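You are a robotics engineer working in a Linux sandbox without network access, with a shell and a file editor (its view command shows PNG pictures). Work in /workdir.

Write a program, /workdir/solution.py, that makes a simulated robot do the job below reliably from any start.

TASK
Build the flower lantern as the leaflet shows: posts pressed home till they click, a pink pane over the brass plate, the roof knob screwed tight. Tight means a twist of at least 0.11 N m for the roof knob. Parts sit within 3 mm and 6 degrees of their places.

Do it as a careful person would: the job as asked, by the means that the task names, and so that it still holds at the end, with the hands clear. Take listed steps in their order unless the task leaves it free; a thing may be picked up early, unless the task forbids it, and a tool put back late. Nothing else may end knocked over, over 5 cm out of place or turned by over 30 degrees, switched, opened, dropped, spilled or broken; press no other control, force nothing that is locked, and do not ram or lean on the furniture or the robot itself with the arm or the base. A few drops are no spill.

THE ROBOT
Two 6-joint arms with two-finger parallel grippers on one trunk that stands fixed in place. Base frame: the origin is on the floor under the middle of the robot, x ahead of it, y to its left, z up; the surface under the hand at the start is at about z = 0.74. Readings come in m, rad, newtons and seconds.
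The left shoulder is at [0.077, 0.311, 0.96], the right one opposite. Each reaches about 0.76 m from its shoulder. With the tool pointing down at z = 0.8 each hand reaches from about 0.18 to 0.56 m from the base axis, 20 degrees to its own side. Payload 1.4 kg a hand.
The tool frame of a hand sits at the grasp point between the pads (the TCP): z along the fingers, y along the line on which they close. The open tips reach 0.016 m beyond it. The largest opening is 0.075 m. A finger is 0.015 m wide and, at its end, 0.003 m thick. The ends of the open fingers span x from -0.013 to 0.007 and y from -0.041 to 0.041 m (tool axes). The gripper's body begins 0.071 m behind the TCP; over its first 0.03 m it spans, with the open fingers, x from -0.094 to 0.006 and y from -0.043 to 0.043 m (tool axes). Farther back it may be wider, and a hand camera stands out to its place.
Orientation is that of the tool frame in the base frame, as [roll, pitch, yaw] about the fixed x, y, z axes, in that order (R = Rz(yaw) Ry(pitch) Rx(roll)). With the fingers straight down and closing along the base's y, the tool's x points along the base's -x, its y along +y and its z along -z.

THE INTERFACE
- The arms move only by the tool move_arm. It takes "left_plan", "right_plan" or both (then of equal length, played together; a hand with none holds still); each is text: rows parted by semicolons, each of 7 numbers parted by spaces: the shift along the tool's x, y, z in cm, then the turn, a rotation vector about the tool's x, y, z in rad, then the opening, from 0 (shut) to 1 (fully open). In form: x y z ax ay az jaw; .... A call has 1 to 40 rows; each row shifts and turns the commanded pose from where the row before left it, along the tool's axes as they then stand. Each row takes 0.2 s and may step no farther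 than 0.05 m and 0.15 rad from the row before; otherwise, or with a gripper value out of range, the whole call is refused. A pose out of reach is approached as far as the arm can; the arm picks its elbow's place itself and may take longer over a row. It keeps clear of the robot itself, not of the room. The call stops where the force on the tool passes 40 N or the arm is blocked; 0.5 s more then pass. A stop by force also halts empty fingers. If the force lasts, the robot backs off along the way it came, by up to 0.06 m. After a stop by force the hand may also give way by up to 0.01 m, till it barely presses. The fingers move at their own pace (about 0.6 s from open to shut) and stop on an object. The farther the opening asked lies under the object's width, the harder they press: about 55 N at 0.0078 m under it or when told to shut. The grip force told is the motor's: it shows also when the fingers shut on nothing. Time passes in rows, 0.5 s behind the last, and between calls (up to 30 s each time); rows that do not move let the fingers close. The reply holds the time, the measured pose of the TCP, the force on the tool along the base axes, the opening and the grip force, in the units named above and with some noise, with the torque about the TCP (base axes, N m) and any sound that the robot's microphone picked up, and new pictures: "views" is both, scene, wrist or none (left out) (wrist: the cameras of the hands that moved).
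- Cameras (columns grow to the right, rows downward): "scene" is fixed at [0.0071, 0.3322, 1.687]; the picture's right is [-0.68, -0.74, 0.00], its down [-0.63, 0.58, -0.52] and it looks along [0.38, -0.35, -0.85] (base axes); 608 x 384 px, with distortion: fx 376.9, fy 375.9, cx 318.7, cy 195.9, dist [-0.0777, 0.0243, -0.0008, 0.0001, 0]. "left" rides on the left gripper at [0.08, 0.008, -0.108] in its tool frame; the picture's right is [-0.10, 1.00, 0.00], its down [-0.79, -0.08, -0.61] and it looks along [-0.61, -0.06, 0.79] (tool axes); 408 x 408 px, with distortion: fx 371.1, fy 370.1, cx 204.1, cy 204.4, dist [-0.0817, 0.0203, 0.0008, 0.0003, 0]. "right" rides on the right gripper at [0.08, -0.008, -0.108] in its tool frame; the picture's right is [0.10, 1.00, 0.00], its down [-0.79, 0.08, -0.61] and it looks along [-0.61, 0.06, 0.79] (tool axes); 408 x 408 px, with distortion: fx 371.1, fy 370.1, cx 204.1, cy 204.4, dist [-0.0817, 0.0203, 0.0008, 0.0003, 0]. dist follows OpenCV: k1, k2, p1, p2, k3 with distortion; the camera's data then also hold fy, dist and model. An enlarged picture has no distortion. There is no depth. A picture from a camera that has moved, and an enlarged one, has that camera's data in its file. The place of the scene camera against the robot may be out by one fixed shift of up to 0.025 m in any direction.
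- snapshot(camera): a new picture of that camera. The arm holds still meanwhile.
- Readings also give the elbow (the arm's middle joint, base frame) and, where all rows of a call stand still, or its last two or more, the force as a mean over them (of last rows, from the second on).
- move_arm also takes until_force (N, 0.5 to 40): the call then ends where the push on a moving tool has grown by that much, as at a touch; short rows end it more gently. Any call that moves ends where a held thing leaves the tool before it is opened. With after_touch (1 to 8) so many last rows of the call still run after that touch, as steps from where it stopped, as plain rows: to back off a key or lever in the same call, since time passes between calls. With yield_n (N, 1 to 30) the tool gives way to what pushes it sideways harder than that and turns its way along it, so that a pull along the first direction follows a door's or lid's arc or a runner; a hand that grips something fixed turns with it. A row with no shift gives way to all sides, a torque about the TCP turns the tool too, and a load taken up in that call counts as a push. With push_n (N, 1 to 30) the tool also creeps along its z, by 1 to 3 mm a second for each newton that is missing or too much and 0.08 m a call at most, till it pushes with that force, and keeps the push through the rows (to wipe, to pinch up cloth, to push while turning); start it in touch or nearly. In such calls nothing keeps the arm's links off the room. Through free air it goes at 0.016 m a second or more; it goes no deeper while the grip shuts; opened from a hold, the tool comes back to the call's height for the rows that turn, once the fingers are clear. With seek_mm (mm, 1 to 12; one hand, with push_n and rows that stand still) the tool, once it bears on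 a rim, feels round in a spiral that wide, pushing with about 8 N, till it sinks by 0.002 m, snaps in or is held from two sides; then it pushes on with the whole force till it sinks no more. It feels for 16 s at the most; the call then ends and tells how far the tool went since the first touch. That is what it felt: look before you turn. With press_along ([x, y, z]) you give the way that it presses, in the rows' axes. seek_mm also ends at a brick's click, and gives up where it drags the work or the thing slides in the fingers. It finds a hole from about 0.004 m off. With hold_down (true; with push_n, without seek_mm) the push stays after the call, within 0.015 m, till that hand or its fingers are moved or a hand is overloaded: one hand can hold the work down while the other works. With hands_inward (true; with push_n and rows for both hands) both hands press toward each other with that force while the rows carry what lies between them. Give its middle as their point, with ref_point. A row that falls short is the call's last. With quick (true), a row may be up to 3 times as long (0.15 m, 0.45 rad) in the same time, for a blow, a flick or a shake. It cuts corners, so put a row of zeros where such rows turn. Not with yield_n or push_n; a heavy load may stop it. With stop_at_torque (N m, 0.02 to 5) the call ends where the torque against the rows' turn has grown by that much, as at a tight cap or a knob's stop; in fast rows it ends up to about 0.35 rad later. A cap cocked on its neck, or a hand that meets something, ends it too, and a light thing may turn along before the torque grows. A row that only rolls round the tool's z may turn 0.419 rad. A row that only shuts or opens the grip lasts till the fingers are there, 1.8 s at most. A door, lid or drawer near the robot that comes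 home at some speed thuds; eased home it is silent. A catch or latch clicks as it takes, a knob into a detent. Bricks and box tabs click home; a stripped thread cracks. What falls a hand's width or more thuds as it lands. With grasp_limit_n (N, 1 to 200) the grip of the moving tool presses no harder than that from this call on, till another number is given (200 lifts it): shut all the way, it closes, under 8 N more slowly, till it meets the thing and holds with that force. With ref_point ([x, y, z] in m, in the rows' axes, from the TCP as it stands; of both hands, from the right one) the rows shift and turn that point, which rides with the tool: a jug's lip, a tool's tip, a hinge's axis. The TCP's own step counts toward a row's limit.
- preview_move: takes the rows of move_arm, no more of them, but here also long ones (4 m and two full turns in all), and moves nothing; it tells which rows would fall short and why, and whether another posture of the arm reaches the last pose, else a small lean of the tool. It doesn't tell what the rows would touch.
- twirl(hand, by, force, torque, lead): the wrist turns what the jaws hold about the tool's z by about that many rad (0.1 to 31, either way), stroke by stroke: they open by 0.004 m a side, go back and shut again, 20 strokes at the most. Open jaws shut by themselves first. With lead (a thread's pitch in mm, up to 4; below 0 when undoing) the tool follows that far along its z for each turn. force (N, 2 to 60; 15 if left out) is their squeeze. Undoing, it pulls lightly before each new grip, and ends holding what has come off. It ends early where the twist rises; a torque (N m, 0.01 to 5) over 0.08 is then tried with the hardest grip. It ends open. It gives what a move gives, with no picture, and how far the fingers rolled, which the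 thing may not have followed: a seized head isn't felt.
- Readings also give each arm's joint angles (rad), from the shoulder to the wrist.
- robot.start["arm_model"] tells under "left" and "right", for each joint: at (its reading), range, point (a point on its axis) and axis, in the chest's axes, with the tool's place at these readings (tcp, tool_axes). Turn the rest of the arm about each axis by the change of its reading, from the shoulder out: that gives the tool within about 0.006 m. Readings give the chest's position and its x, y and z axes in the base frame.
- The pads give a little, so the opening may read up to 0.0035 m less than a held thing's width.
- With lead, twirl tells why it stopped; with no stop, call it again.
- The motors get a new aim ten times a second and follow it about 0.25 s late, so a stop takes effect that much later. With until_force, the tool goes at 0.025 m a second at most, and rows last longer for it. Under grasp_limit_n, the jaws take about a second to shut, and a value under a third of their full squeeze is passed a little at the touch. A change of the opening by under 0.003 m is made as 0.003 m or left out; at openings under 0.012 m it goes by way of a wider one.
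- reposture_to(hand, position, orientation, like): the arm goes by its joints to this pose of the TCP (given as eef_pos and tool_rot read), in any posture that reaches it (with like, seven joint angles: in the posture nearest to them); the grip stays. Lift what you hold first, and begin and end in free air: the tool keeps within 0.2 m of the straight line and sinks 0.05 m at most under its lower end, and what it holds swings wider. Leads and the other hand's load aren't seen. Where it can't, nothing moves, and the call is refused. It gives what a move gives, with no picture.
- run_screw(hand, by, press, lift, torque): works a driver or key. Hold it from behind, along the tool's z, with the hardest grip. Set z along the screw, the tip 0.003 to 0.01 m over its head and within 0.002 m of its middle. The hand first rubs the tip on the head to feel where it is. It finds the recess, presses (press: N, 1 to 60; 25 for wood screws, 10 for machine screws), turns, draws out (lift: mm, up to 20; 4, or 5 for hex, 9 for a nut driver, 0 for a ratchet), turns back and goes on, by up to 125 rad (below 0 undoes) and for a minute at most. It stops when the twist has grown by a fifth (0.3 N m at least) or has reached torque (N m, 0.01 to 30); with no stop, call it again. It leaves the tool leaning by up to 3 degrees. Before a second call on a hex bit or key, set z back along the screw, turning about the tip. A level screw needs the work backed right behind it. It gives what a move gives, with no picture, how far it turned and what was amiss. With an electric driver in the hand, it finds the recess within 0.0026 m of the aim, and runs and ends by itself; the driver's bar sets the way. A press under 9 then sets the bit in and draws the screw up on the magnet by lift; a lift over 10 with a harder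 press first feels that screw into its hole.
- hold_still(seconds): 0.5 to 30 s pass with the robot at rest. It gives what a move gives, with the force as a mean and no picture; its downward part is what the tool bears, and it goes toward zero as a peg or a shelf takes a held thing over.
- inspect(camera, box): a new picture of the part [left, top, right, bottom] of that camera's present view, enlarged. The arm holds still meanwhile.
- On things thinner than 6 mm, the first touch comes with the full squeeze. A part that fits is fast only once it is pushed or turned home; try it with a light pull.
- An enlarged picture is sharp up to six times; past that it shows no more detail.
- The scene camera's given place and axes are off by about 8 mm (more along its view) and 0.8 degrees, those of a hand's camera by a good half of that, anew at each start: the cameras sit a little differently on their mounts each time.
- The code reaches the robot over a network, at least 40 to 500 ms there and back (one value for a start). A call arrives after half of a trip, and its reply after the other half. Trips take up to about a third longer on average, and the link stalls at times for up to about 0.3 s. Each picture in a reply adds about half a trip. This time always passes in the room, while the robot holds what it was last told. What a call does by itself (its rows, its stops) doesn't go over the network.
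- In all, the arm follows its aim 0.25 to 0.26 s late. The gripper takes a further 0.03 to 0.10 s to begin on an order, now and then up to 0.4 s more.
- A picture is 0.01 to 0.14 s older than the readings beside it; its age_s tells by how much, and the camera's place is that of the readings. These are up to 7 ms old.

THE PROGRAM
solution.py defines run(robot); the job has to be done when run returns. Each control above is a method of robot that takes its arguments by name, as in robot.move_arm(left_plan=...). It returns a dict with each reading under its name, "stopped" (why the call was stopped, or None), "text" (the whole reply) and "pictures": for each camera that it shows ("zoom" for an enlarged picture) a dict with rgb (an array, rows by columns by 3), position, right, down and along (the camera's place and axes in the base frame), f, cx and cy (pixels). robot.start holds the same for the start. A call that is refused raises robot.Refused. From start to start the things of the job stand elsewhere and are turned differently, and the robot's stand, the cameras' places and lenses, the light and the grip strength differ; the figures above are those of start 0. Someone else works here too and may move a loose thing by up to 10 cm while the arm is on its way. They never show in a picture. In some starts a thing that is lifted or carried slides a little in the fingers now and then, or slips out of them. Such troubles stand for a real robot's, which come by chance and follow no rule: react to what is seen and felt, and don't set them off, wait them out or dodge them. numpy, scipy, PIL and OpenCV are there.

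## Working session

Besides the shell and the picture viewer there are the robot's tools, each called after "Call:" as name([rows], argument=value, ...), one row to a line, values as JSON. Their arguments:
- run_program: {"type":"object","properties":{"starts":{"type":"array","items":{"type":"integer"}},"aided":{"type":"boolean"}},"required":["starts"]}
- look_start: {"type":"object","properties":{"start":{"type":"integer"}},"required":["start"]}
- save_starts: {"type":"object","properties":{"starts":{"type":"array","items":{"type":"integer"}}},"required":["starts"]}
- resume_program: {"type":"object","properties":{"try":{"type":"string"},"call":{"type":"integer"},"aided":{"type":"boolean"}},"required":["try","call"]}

Start 0 reads:
time_s: 0.0
left_eef_pos: [0.2623, 0.4571, 1.0266]
left_tool_rot: [3.133, 0.002, -3.136]
left_wrist_force: [0.8, 0.4, 0.6]
left_moment: [0.0, 0.0, 0.0]
left_opening: 0.0749
left_finger_force: 0.1
left_joint angles: [-0.565, 0.084, 0.0, 1.552, 1.501, 1.578, -0.56]
left_elbow: [0.0959, 0.3231, 1.2229]
right_eef_pos: [0.2585, -0.466, 0.9706]
right_tool_rot: [-3.133, -0.001, 3.136]
right_wrist_force: [0.3, -0.1, 0.3]
right_moment: [-0.05, -0.01, 0.0]
right_opening: 0.0749
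right_finger_force: 0.0
right_joint angles: [-0.597, 0.08, 0.0, 1.778, 1.279, 1.578, -0.592]
right_elbow: [0.0941, -0.323, 1.2231]
chest position: [-0.0, -0.0, 0.9599]
chest axes: [[1.0, -0.0004, 0.0], [0.0004, 1.0, 0.0], [0.0, 0.0, 1.0]]
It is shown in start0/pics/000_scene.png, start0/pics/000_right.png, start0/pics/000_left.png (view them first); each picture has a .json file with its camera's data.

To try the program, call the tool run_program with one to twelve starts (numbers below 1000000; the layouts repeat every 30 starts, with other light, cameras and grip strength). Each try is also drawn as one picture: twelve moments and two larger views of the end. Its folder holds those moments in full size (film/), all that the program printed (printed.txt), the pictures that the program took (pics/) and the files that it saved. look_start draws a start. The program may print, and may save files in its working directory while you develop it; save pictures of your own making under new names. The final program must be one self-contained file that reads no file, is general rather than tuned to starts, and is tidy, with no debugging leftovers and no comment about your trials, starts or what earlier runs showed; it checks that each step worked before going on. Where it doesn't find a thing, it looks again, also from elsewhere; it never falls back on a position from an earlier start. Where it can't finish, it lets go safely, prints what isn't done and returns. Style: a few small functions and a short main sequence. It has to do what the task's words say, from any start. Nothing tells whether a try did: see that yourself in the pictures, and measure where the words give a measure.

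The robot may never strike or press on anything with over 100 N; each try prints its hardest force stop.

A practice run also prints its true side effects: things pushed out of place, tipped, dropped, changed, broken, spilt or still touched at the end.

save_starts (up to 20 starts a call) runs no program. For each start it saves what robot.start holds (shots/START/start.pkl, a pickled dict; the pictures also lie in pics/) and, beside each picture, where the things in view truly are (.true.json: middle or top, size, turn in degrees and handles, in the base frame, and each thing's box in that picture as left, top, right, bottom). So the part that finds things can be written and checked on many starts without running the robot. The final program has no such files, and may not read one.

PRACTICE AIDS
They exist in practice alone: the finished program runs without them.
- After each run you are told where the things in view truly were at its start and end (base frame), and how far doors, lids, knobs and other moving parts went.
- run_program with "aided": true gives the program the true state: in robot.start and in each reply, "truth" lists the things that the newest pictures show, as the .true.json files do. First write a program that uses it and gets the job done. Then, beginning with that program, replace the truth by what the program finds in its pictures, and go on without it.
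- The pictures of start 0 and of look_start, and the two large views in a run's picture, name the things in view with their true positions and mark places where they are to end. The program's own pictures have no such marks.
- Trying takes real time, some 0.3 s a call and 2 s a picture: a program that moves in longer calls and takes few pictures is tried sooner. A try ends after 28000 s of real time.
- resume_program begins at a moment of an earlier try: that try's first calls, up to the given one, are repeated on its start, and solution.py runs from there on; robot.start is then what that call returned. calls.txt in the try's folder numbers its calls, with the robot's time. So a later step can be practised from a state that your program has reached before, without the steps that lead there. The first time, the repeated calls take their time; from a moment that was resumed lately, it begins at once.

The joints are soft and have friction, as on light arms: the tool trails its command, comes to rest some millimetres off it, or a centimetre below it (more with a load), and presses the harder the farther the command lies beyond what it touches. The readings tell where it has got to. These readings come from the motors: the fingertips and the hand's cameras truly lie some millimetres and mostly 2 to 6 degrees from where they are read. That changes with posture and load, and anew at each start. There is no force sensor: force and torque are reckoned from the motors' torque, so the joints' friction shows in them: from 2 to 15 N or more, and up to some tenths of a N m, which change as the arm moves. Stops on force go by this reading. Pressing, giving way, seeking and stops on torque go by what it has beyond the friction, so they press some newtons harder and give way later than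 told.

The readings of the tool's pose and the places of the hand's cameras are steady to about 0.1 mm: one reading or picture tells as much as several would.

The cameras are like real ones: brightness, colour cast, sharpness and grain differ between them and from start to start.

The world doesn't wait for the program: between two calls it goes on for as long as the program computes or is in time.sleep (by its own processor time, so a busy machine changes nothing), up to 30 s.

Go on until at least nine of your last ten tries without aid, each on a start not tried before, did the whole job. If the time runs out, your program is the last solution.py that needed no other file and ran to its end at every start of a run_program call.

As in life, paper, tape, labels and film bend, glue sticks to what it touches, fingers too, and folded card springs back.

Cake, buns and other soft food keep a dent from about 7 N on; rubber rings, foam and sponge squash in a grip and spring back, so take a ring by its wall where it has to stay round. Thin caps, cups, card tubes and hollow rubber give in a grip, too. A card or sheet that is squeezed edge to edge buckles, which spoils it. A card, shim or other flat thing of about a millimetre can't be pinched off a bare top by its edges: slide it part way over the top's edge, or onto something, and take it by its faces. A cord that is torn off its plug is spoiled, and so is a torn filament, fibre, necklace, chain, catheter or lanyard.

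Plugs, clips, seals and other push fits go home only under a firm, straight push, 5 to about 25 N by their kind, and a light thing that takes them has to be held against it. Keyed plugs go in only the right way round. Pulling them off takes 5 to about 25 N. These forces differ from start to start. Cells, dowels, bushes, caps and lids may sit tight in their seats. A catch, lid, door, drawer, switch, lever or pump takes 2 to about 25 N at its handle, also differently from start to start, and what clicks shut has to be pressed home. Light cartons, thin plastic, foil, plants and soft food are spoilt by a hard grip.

```bash
cd /workdir; ls -laR . | head -50; cat start0/pics/*.json; nproc; free -g; python3 -c "import cv2, scipy, numpy; print(cv2.__version__, scipy.__version__, numpy.__version__)"; pip list 2>/dev/null
```

```text
.:
total 16
drwxr-xr-x  4 agent agent 4096 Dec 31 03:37 .
drwxr-xr-x 22 root  root  4096 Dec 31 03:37 ..
drwxr-xr-x  2 agent agent 4096 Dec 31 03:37 pics
drwxr-xr-x  3 agent agent 4096 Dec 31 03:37 start0

./pics:
total 8
drwxr-xr-x 2 agent agent 4096 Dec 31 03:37 .
drwxr-xr-x 4 agent agent 4096 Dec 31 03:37 ..

./start0:
total 12
drwxr-xr-x 3 agent agent 4096 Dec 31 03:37 .
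drwxr-xr-x 4 agent agent 4096 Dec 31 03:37 ..
drwxr-xr-x 2 agent agent 4096 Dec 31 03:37 pics

./start0/pics:
total 876
drwxr-xr-x 2 agent agent   4096 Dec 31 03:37 .
drwxr-xr-x 3 agent agent   4096 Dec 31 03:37 ..
-rw-r--r-- 1 agent agent    277 Jan  1  1970 000_left.json
-rw-r--r-- 1 agent agent 228769 Jan  1  1970 000_left.png
-rw-r--r-- 1 agent agent    277 Jan  1  1970 000_right.json
-rw-r--r-- 1 agent agent 219344 Jan  1  1970 000_right.png
-rw-r--r-- 1 agent agent    276 Jan  1  1970 000_scene.json
-rw-r--r-- 1 agent agent 425586 Jan  1  1970 000_scene.png
{"position": [0.1809, 0.4634, 1.1347], "right": [0.0934, 0.9955, 0.0099], "down": [0.7867, -0.0798, 0.6121], "along": [0.6102, -0.0493, -0.7908], "f": 371.1, "cx": 204.1, "cy": 204.4, "fy": 370.1, "dist": [-0.0817, 0.0203, 0.0008, 0.0003, 0], "model": "radial", "age_s": 0.086}{"position": [0.1788, -0.4732, 1.0795], "right": [-0.092, 0.9958, -0.0074], "down": [0.7887, 0.0774, 0.6099], "along": [0.6079, 0.0503, -0.7924], "f": 371.1, "cx": 204.1, "cy": 204.4, "fy": 370.1, "dist": [-0.0817, 0.0203, 0.0008, 0.0003, 0], "model": "radial", "age_s": 0.093}{"position": [0.0071, 0.3322, 1.687], "right": [-0.6757, -0.7372, 0.0], "down": [-0.6296, 0.5771, -0.5201], "along": [0.3834, -0.3514, -0.8541], "f": 376.9, "cx": 318.7, "cy": 195.9, "fy": 375.9, "dist": [-0.0777, 0.0243, -0.0008, 0.0001, 0], "model": "radial", "age_s": 0.09}2
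               total        used        free      shared  buff/cache   available
Mem:               3           0           3           0           0           3
Swap:              0           0           0
4.12.0 1.16.1 2.3.5
```

View /workdir/start0/pics/000_scene.png

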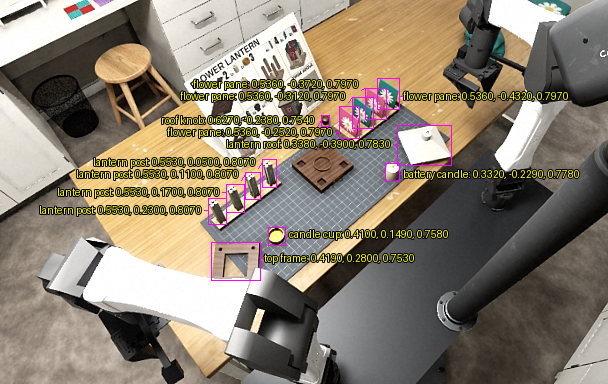

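View /workdir/start0/pics/000_right.png

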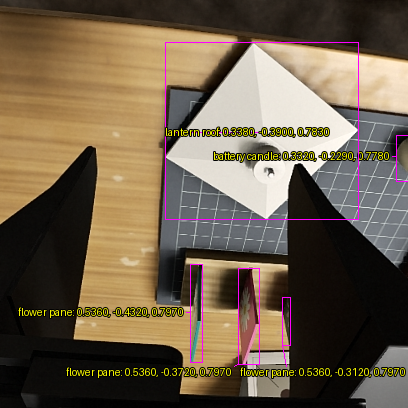

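View /workdir/start0/pics/000_left.png

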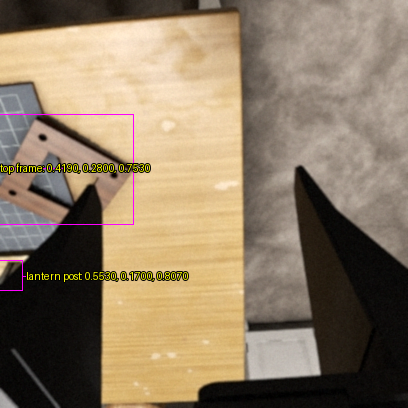

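Call:
save_starts(starts=[0,1,2,3,4,5,6,7,8,9,10,11,12,13,14,15,16,17,18,19])

```text
shots/0: start.pkl, pics/000_scene.true.json, pics/000_right.true.json, pics/000_left.true.json
shots/1: start.pkl, pics/000_scene.true.json, pics/000_right.true.json, pics/000_left.true.json
shots/2: start.pkl, pics/000_scene.true.json, pics/000_right.true.json, pics/000_left.true.json
shots/3: start.pkl, pics/000_scene.true.json, pics/000_right.true.json, pics/000_left.true.json
shots/4: start.pkl, pics/000_scene.true.json, pics/000_right.true.json, pics/000_left.true.json
shots/5: start.pkl, pics/000_scene.true.json, pics/000_right.true.json, pics/000_left.true.json
shots/6: start.pkl, pics/000_scene.true.json, pics/000_right.true.json, pics/000_left.true.json
shots/7: start.pkl, pics/000_scene.true.json, pics/000_right.true.json, pics/000_left.true.json
shots/8: start.pkl, pics/000_scene.true.json, pics/000_right.true.json, pics/000_left.true.json
shots/9: start.pkl, pics/000_scene.true.json, pics/000_right.true.json, pics/000_left.true.json
shots/10: start.pkl, pics/000_scene.true.json, pics/000_right.true.json, pics/000_left.true.json
shots/11: start.pkl, pics/000_scene.true.json, pics/000_right.true.json, pics/000_left.true.json
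shots/12: start.pkl, pics/000_scene.true.json, pics/000_right.true.json, pics/000_left.true.json
shots/13: start.pkl, pics/000_scene.true.json, pics/000_right.true.json, pics/000_left.true.json
shots/14: start.pkl, pics/000_scene.true.json, pics/000_right.true.json, pics/000_left.true.json
shots/15: start.pkl, pics/000_scene.true.json, pics/000_right.true.json, pics/000_left.true.json
shots/16: start.pkl, pics/000_scene.true.json, pics/000_right.true.json, pics/000_left.true.json
shots/17: start.pkl, pics/000_scene.true.json, pics/000_right.true.json, pics/000_left.true.json
shots/18: start.pkl, pics/000_scene.true.json, pics/000_right.true.json, pics/000_left.true.json
shots/19: start.pkl, pics/000_scene.true.json, pics/000_right.true.json, pics/000_left.true.json
```

Call:
look_start(start=1)

```text
time_s: 0.0
left_eef_pos: [0.2765, 0.4395, 0.9936]
left_tool_rot: [3.131, 0.0, -3.136]
left_wrist_force: [-0.1, 0.8, -0.1]
left_moment: [0.01, 0.03, -0.01]
left_opening: 0.0751
left_finger_force: 0.1
left_joint angles: [-0.487, 0.084, 0.0, 1.684, 1.368, 1.58, -0.482]
left_elbow: [0.0971, 0.32, 1.2229]
right_eef_pos: [0.2929, -0.1606, 1.0006]
right_tool_rot: [3.134, 0.002, -3.14]
right_wrist_force: [-0.7, -0.1, -0.4]
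right_moment: [0.02, 0.01, 0.03]
right_opening: 0.0751
right_finger_force: 0.0
right_joint angles: [0.464, 0.143, 0.0, 1.59, 1.403, 1.566, 0.461]
right_elbow: [0.111, -0.274, 1.2209]
chest position: [-0.0001, -0.0, 0.9601]
chest axes: [[1.0, -0.0004, 0.0], [0.0004, 1.0, 0.0], [0.0, 0.0, 1.0]]
pictures: runs/002_start1/pics/000_scene.png, runs/002_start1/pics/000_right.png, runs/002_start1/pics/000_left.png
```

```bash
cd /workdir; cat shots/0/pics/000_scene.true.json; echo; python3 -c "
import pickle
d=pickle.load(open('shots/0/start.pkl','rb'))
for k,v in d.items():
    if k=='pictures':
        for c,p in v.items(): print(c,{kk:(vv.shape if kk=='rgb' else vv) for kk,vv in p.items()})
    else: print(k,repr(v))
"
```

```text
{"time_s": 0.0, "things": [{"name": "candle cup", "centre": [0.41, 0.149, 0.758], "size": [0.044, 0.044, 0.02], "yaw": -1.0, "tilt": 0, "foot_top_z": [0.748, 0.768], "box": [268, 227, 285, 245]}, {"name": "battery candle", "centre": [0.332, -0.229, 0.778], "size": [0.036, 0.036, 0.061], "yaw": -48.0, "tilt": 0, "foot_top_z": [0.748, 0.809], "box": [385, 163, 399, 181]}, {"name": "flower pane", "centre": [0.536, -0.252, 0.797], "size": [0.076, 0.003, 0.098], "yaw": 0.0, "tilt": 2, "foot_top_z": [0.748, 0.846], "box": [339, 106, 359, 138]}, {"name": "flower pane", "centre": [0.536, -0.312, 0.797], "size": [0.076, 0.003, 0.098], "yaw": 0.0, "tilt": 2, "foot_top_z": [0.748, 0.846], "box": [352, 97, 373, 128]}, {"name": "flower pane", "centre": [0.536, -0.432, 0.797], "size": [0.076, 0.003, 0.098], "yaw": 0.0, "tilt": 2, "foot_top_z": [0.748, 0.846], "box": [377, 78, 399, 109]}, {"name": "flower pane", "centre": [0.536, -0.372, 0.797], "size": [0.076, 0.003, 0.098], "yaw": 0.0, "tilt": 2, "foot_top_z": [0.748, 0.846], "box": [365, 88, 386, 119]}, {"name":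 "top frame", "centre": [0.419, 0.28, 0.753], "size": [0.122, 0.122, 0.011], "yaw": 48.0, "tilt": 5, "foot_top_z": [0.74, 0.767], "box": [211, 242, 260, 280]}, {"name": "lantern roof", "centre": [0.338, -0.39, 0.783], "size": [0.132, 0.132, 0.07], "yaw": -120.0, "tilt": 0, "foot_top_z": [0.748, 0.818], "box": [397, 125, 451, 165]}, {"name": "lantern post", "centre": [0.553, 0.23, 0.807], "size": [0.02, 0.02, 0.118], "yaw": -90.0, "tilt": 0, "foot_top_z": [0.748, 0.866], "box": [208, 198, 226, 224]}, {"name": "lantern post", "centre": [0.553, 0.17, 0.807], "size": [0.02, 0.02, 0.118], "yaw": -90.0, "tilt": 0, "foot_top_z": [0.748, 0.866], "box": [226, 184, 244, 212]}, {"name": "lantern post", "centre": [0.553, 0.11, 0.807], "size": [0.02, 0.02, 0.118], "yaw": -90.0, "tilt": 0, "foot_top_z": [0.748, 0.866], "box": [245, 172, 260, 199]}, {"name": "lantern post", "centre": [0.553, 0.05, 0.807], "size": [0.02, 0.02, 0.118], "yaw": -90.0, "tilt": 0, "foot_top_z": [0.748, 0.866], "box": [262, 159, 276, 187]}, {"name": "roof knob", "centre": [0.627, -0.238, 0.754], "size": [0.028, 0.028, 0.028], "yaw": -126.0, "tilt": 0, "foot_top_z": [0.74, 0.768], "box": [321, 115, 329, 126]}]}
stopped None
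text 'time_s: 0.0\nleft_eef_pos: [0.2623, 0.4571, 1.0266]\nleft_tool_rot: [3.133, 0.002, -3.136]\nleft_wrist_force: [0.8, 0.4, 0.6]\nleft_moment: [0.0, 0.0, 0.0]\nleft_opening: 0.0749\nleft_finger_force: 0.1\nleft_joint angles: [-0.565, 0.084, 0.0, 1.552, 1.501, 1.578, -0.56]\nleft_elbow: [0.0959, 0.3231, 1.2229]\nright_eef_pos: [0.2585, -0.466, 0.9706]\nright_tool_rot: [-3.133, -0.001, 3.136]\nright_wrist_force: [0.3, -0.1, 0.3]\nright_moment: [-0.05, -0.01, 0.0]\nright_opening: 0.0749\nright_finger_force: 0.0\nright_joint angles: [-0.597, 0.08, 0.0, 1.778, 1.279, 1.578, -0.592]\nright_elbow: [0.0941, -0.323, 1.2231]\nchest position: [-0.0, -0.0, 0.9599]\nchest axes: [[1.0, -0.0004, 0.0], [0.0004, 1.0, 0.0], [0.0, 0.0, 1.0]]'
time_s 0.0
left_eef_pos [0.2623, 0.4571, 1.0266]
left_tool_rot [3.133, 0.002, -3.136]
left_wrist_force [0.8, 0.4, 0.6]
left_moment [0.0, 0.0, 0.0]
left_opening 0.0749
left_finger_force 0.1
left_joint angles [-0.565, 0.084, 0.0, 1.552, 1.501, 1.578, -0.56]
left_elbow [0.0959, 0.3231, 1.2229]
right_eef_pos [0.2585, -0.466, 0.9706]
right_tool_rot [-3.133, -0.001, 3.136]
right_wrist_force [0.3, -0.1, 0.3]
right_moment [-0.05, -0.01, 0.0]
right_opening 0.0749
right_finger_force 0.0
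right_joint angles [-0.597, 0.08, 0.0, 1.778, 1.279, 1.578, -0.592]
right_elbow [0.0941, -0.323, 1.2231]
chest position [-0.0, -0.0, 0.9599]
chest axes [[1.0, -0.0004, 0.0], [0.0004, 1.0, 0.0], [0.0, 0.0, 1.0]]
scene {'position': array([0.0071, 0.3322, 1.687 ]), 'right': array([-0.6757, -0.7372,  0.    ]), 'down': array([-0.6296,  0.5771, -0.5201]), 'along': array([ 0.3834, -0.3514, -0.8541]), 'f': 376.9, 'cx': 318.7, 'cy': 195.9, 'fy': 375.9, 'dist': array([-0.0777,  0.0243, -0.0008,  0.0001,  0.    ]), 'model': 'radial', 'age_s': 0.09, 'rgb': (384, 608, 3)}
right {'position': array([ 0.1788, -0.4732,  1.0795]), 'right': array([-0.092 ,  0.9958, -0.0074]), 'down': array([0.7887, 0.0774, 0.6099]), 'along': array([ 0.6079,  0.0503, -0.7924]), 'f': 371.1, 'cx': 204.1, 'cy': 204.4, 'fy': 370.1, 'dist': array([-0.0817,  0.0203,  0.0008,  0.0003,  0.    ]), 'model': 'radial', 'age_s': 0.093, 'rgb': (408, 408, 3)}
left {'position': array([0.1809, 0.4634, 1.1347]), 'right': array([0.0934, 0.9955, 0.0099]), 'down': array([ 0.7867, -0.0798,  0.6121]), 'along': array([ 0.6102, -0.0493, -0.7908]), 'f': 371.1, 'cx': 204.1, 'cy': 204.4, 'fy': 370.1, 'dist': array([-0.0817,  0.0203,  0.0008,  0.0003,  0.    ]), 'model': 'radial', 'age_s': 0.086, 'rgb': (408, 408, 3)}
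arm_model {'left': {'at': [-0.56479, 0.08412, 0.0, 1.5509, 1.50029, 1.57778, -0.55955], 'range': [[-2.58309, 3.01942], [-1.53589, 2.05949], [0.0, 0.0], [0.03491, 3.05433], [-1.53589, 1.53589], [0.03491, 3.10669], [-2.05949, 2.05949]], 'point': [[0.06, 0.3, -0.0409], [0.0769, 0.3107, 0.0], [0.0769, 0.3107, 0.0], [0.0957, 0.3226, 0.2631], [0.3054, 0.4555, 0.3072], [0.3392, 0.4769, 0.2334], [0.3059, 0.4561, 0.1979]], 'axis': [[0.0, 0.0, -1.0], [-0.5352, 0.8447, 0.0], [0.0, 0.0, 0.0], [-0.5352, 0.8447, 0.0], [-0.5352, 0.8447, 0.0], [0.8447, 0.5352, 0.0062], [-0.0015, -0.0093, 1.0]], 'slides': [False, False, False, False, False, False, False], 'tcp': [0.2621, 0.4571, 0.0668], 'tool_axes': [[-1.0, -0.0051, -0.0015], [-0.0052, 0.9999, 0.0093], [0.0015, 0.0093, -1.0]]}, 'right': {'at': [-0.59603, 0.08098, 0.0, 1.77867, 1.27863, 1.5783, -0.59167], 'range': [[-2.58309, 3.01942], [-1.53589, 2.05949], [0.0, 0.0], [0.03491, 3.05433], [-1.53589, 1.53589], [0.03491, 3.10669], [-2.05949, 2.05949]], 'point': [[0.06, -0.3, -0.0409], [0.0766, -0.3112, 0.0], [0.0766, -0.3112, 0.0], [0.0942, -0.3232, 0.2631], [0.3027, -0.4646, 0.2509], [0.3356, -0.487, 0.177], [0.3029, -0.4651, 0.1416]], 'axis': [[0.0, 0.0, 1.0], [0.5614, 0.8275, 0.0], [0.0, 0.0, 0.0], [0.5614, 0.8275, 0.0], [0.5614, 0.8275, 0.0], [-0.8275, 0.5614, -0.0033], [-0.0015, -0.0081, -1.0]], 'slides': [False, False, False, False, False, False, False], 'tcp': [0.2587, -0.466, 0.0106], 'tool_axes': [[-1.0, 0.0045, 0.0015], [0.0045, 1.0, -0.0081], [-0.0015, -0.0081, -1.0]]}}
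```

Call:
save_starts(starts=[20,21,22,23,24,25,26,27,28,29])

```text
shots/20: start.pkl, pics/000_scene.true.json, pics/000_right.true.json, pics/000_left.true.json
shots/21: start.pkl, pics/000_scene.true.json, pics/000_right.true.json, pics/000_left.true.json
shots/22: start.pkl, pics/000_scene.true.json, pics/000_right.true.json, pics/000_left.true.json
shots/23: start.pkl, pics/000_scene.true.json, pics/000_right.true.json, pics/000_left.true.json
shots/24: start.pkl, pics/000_scene.true.json, pics/000_right.true.json, pics/000_left.true.json
shots/25: start.pkl, pics/000_scene.true.json, pics/000_right.true.json, pics/000_left.true.json
shots/26: start.pkl, pics/000_scene.true.json, pics/000_right.true.json, pics/000_left.true.json
shots/27: start.pkl, pics/000_scene.true.json, pics/000_right.true.json, pics/000_left.true.json
shots/28: start.pkl, pics/000_scene.true.json, pics/000_right.true.json, pics/000_left.true.json
shots/29: start.pkl, pics/000_scene.true.json, pics/000_right.true.json, pics/000_left.true.json
```

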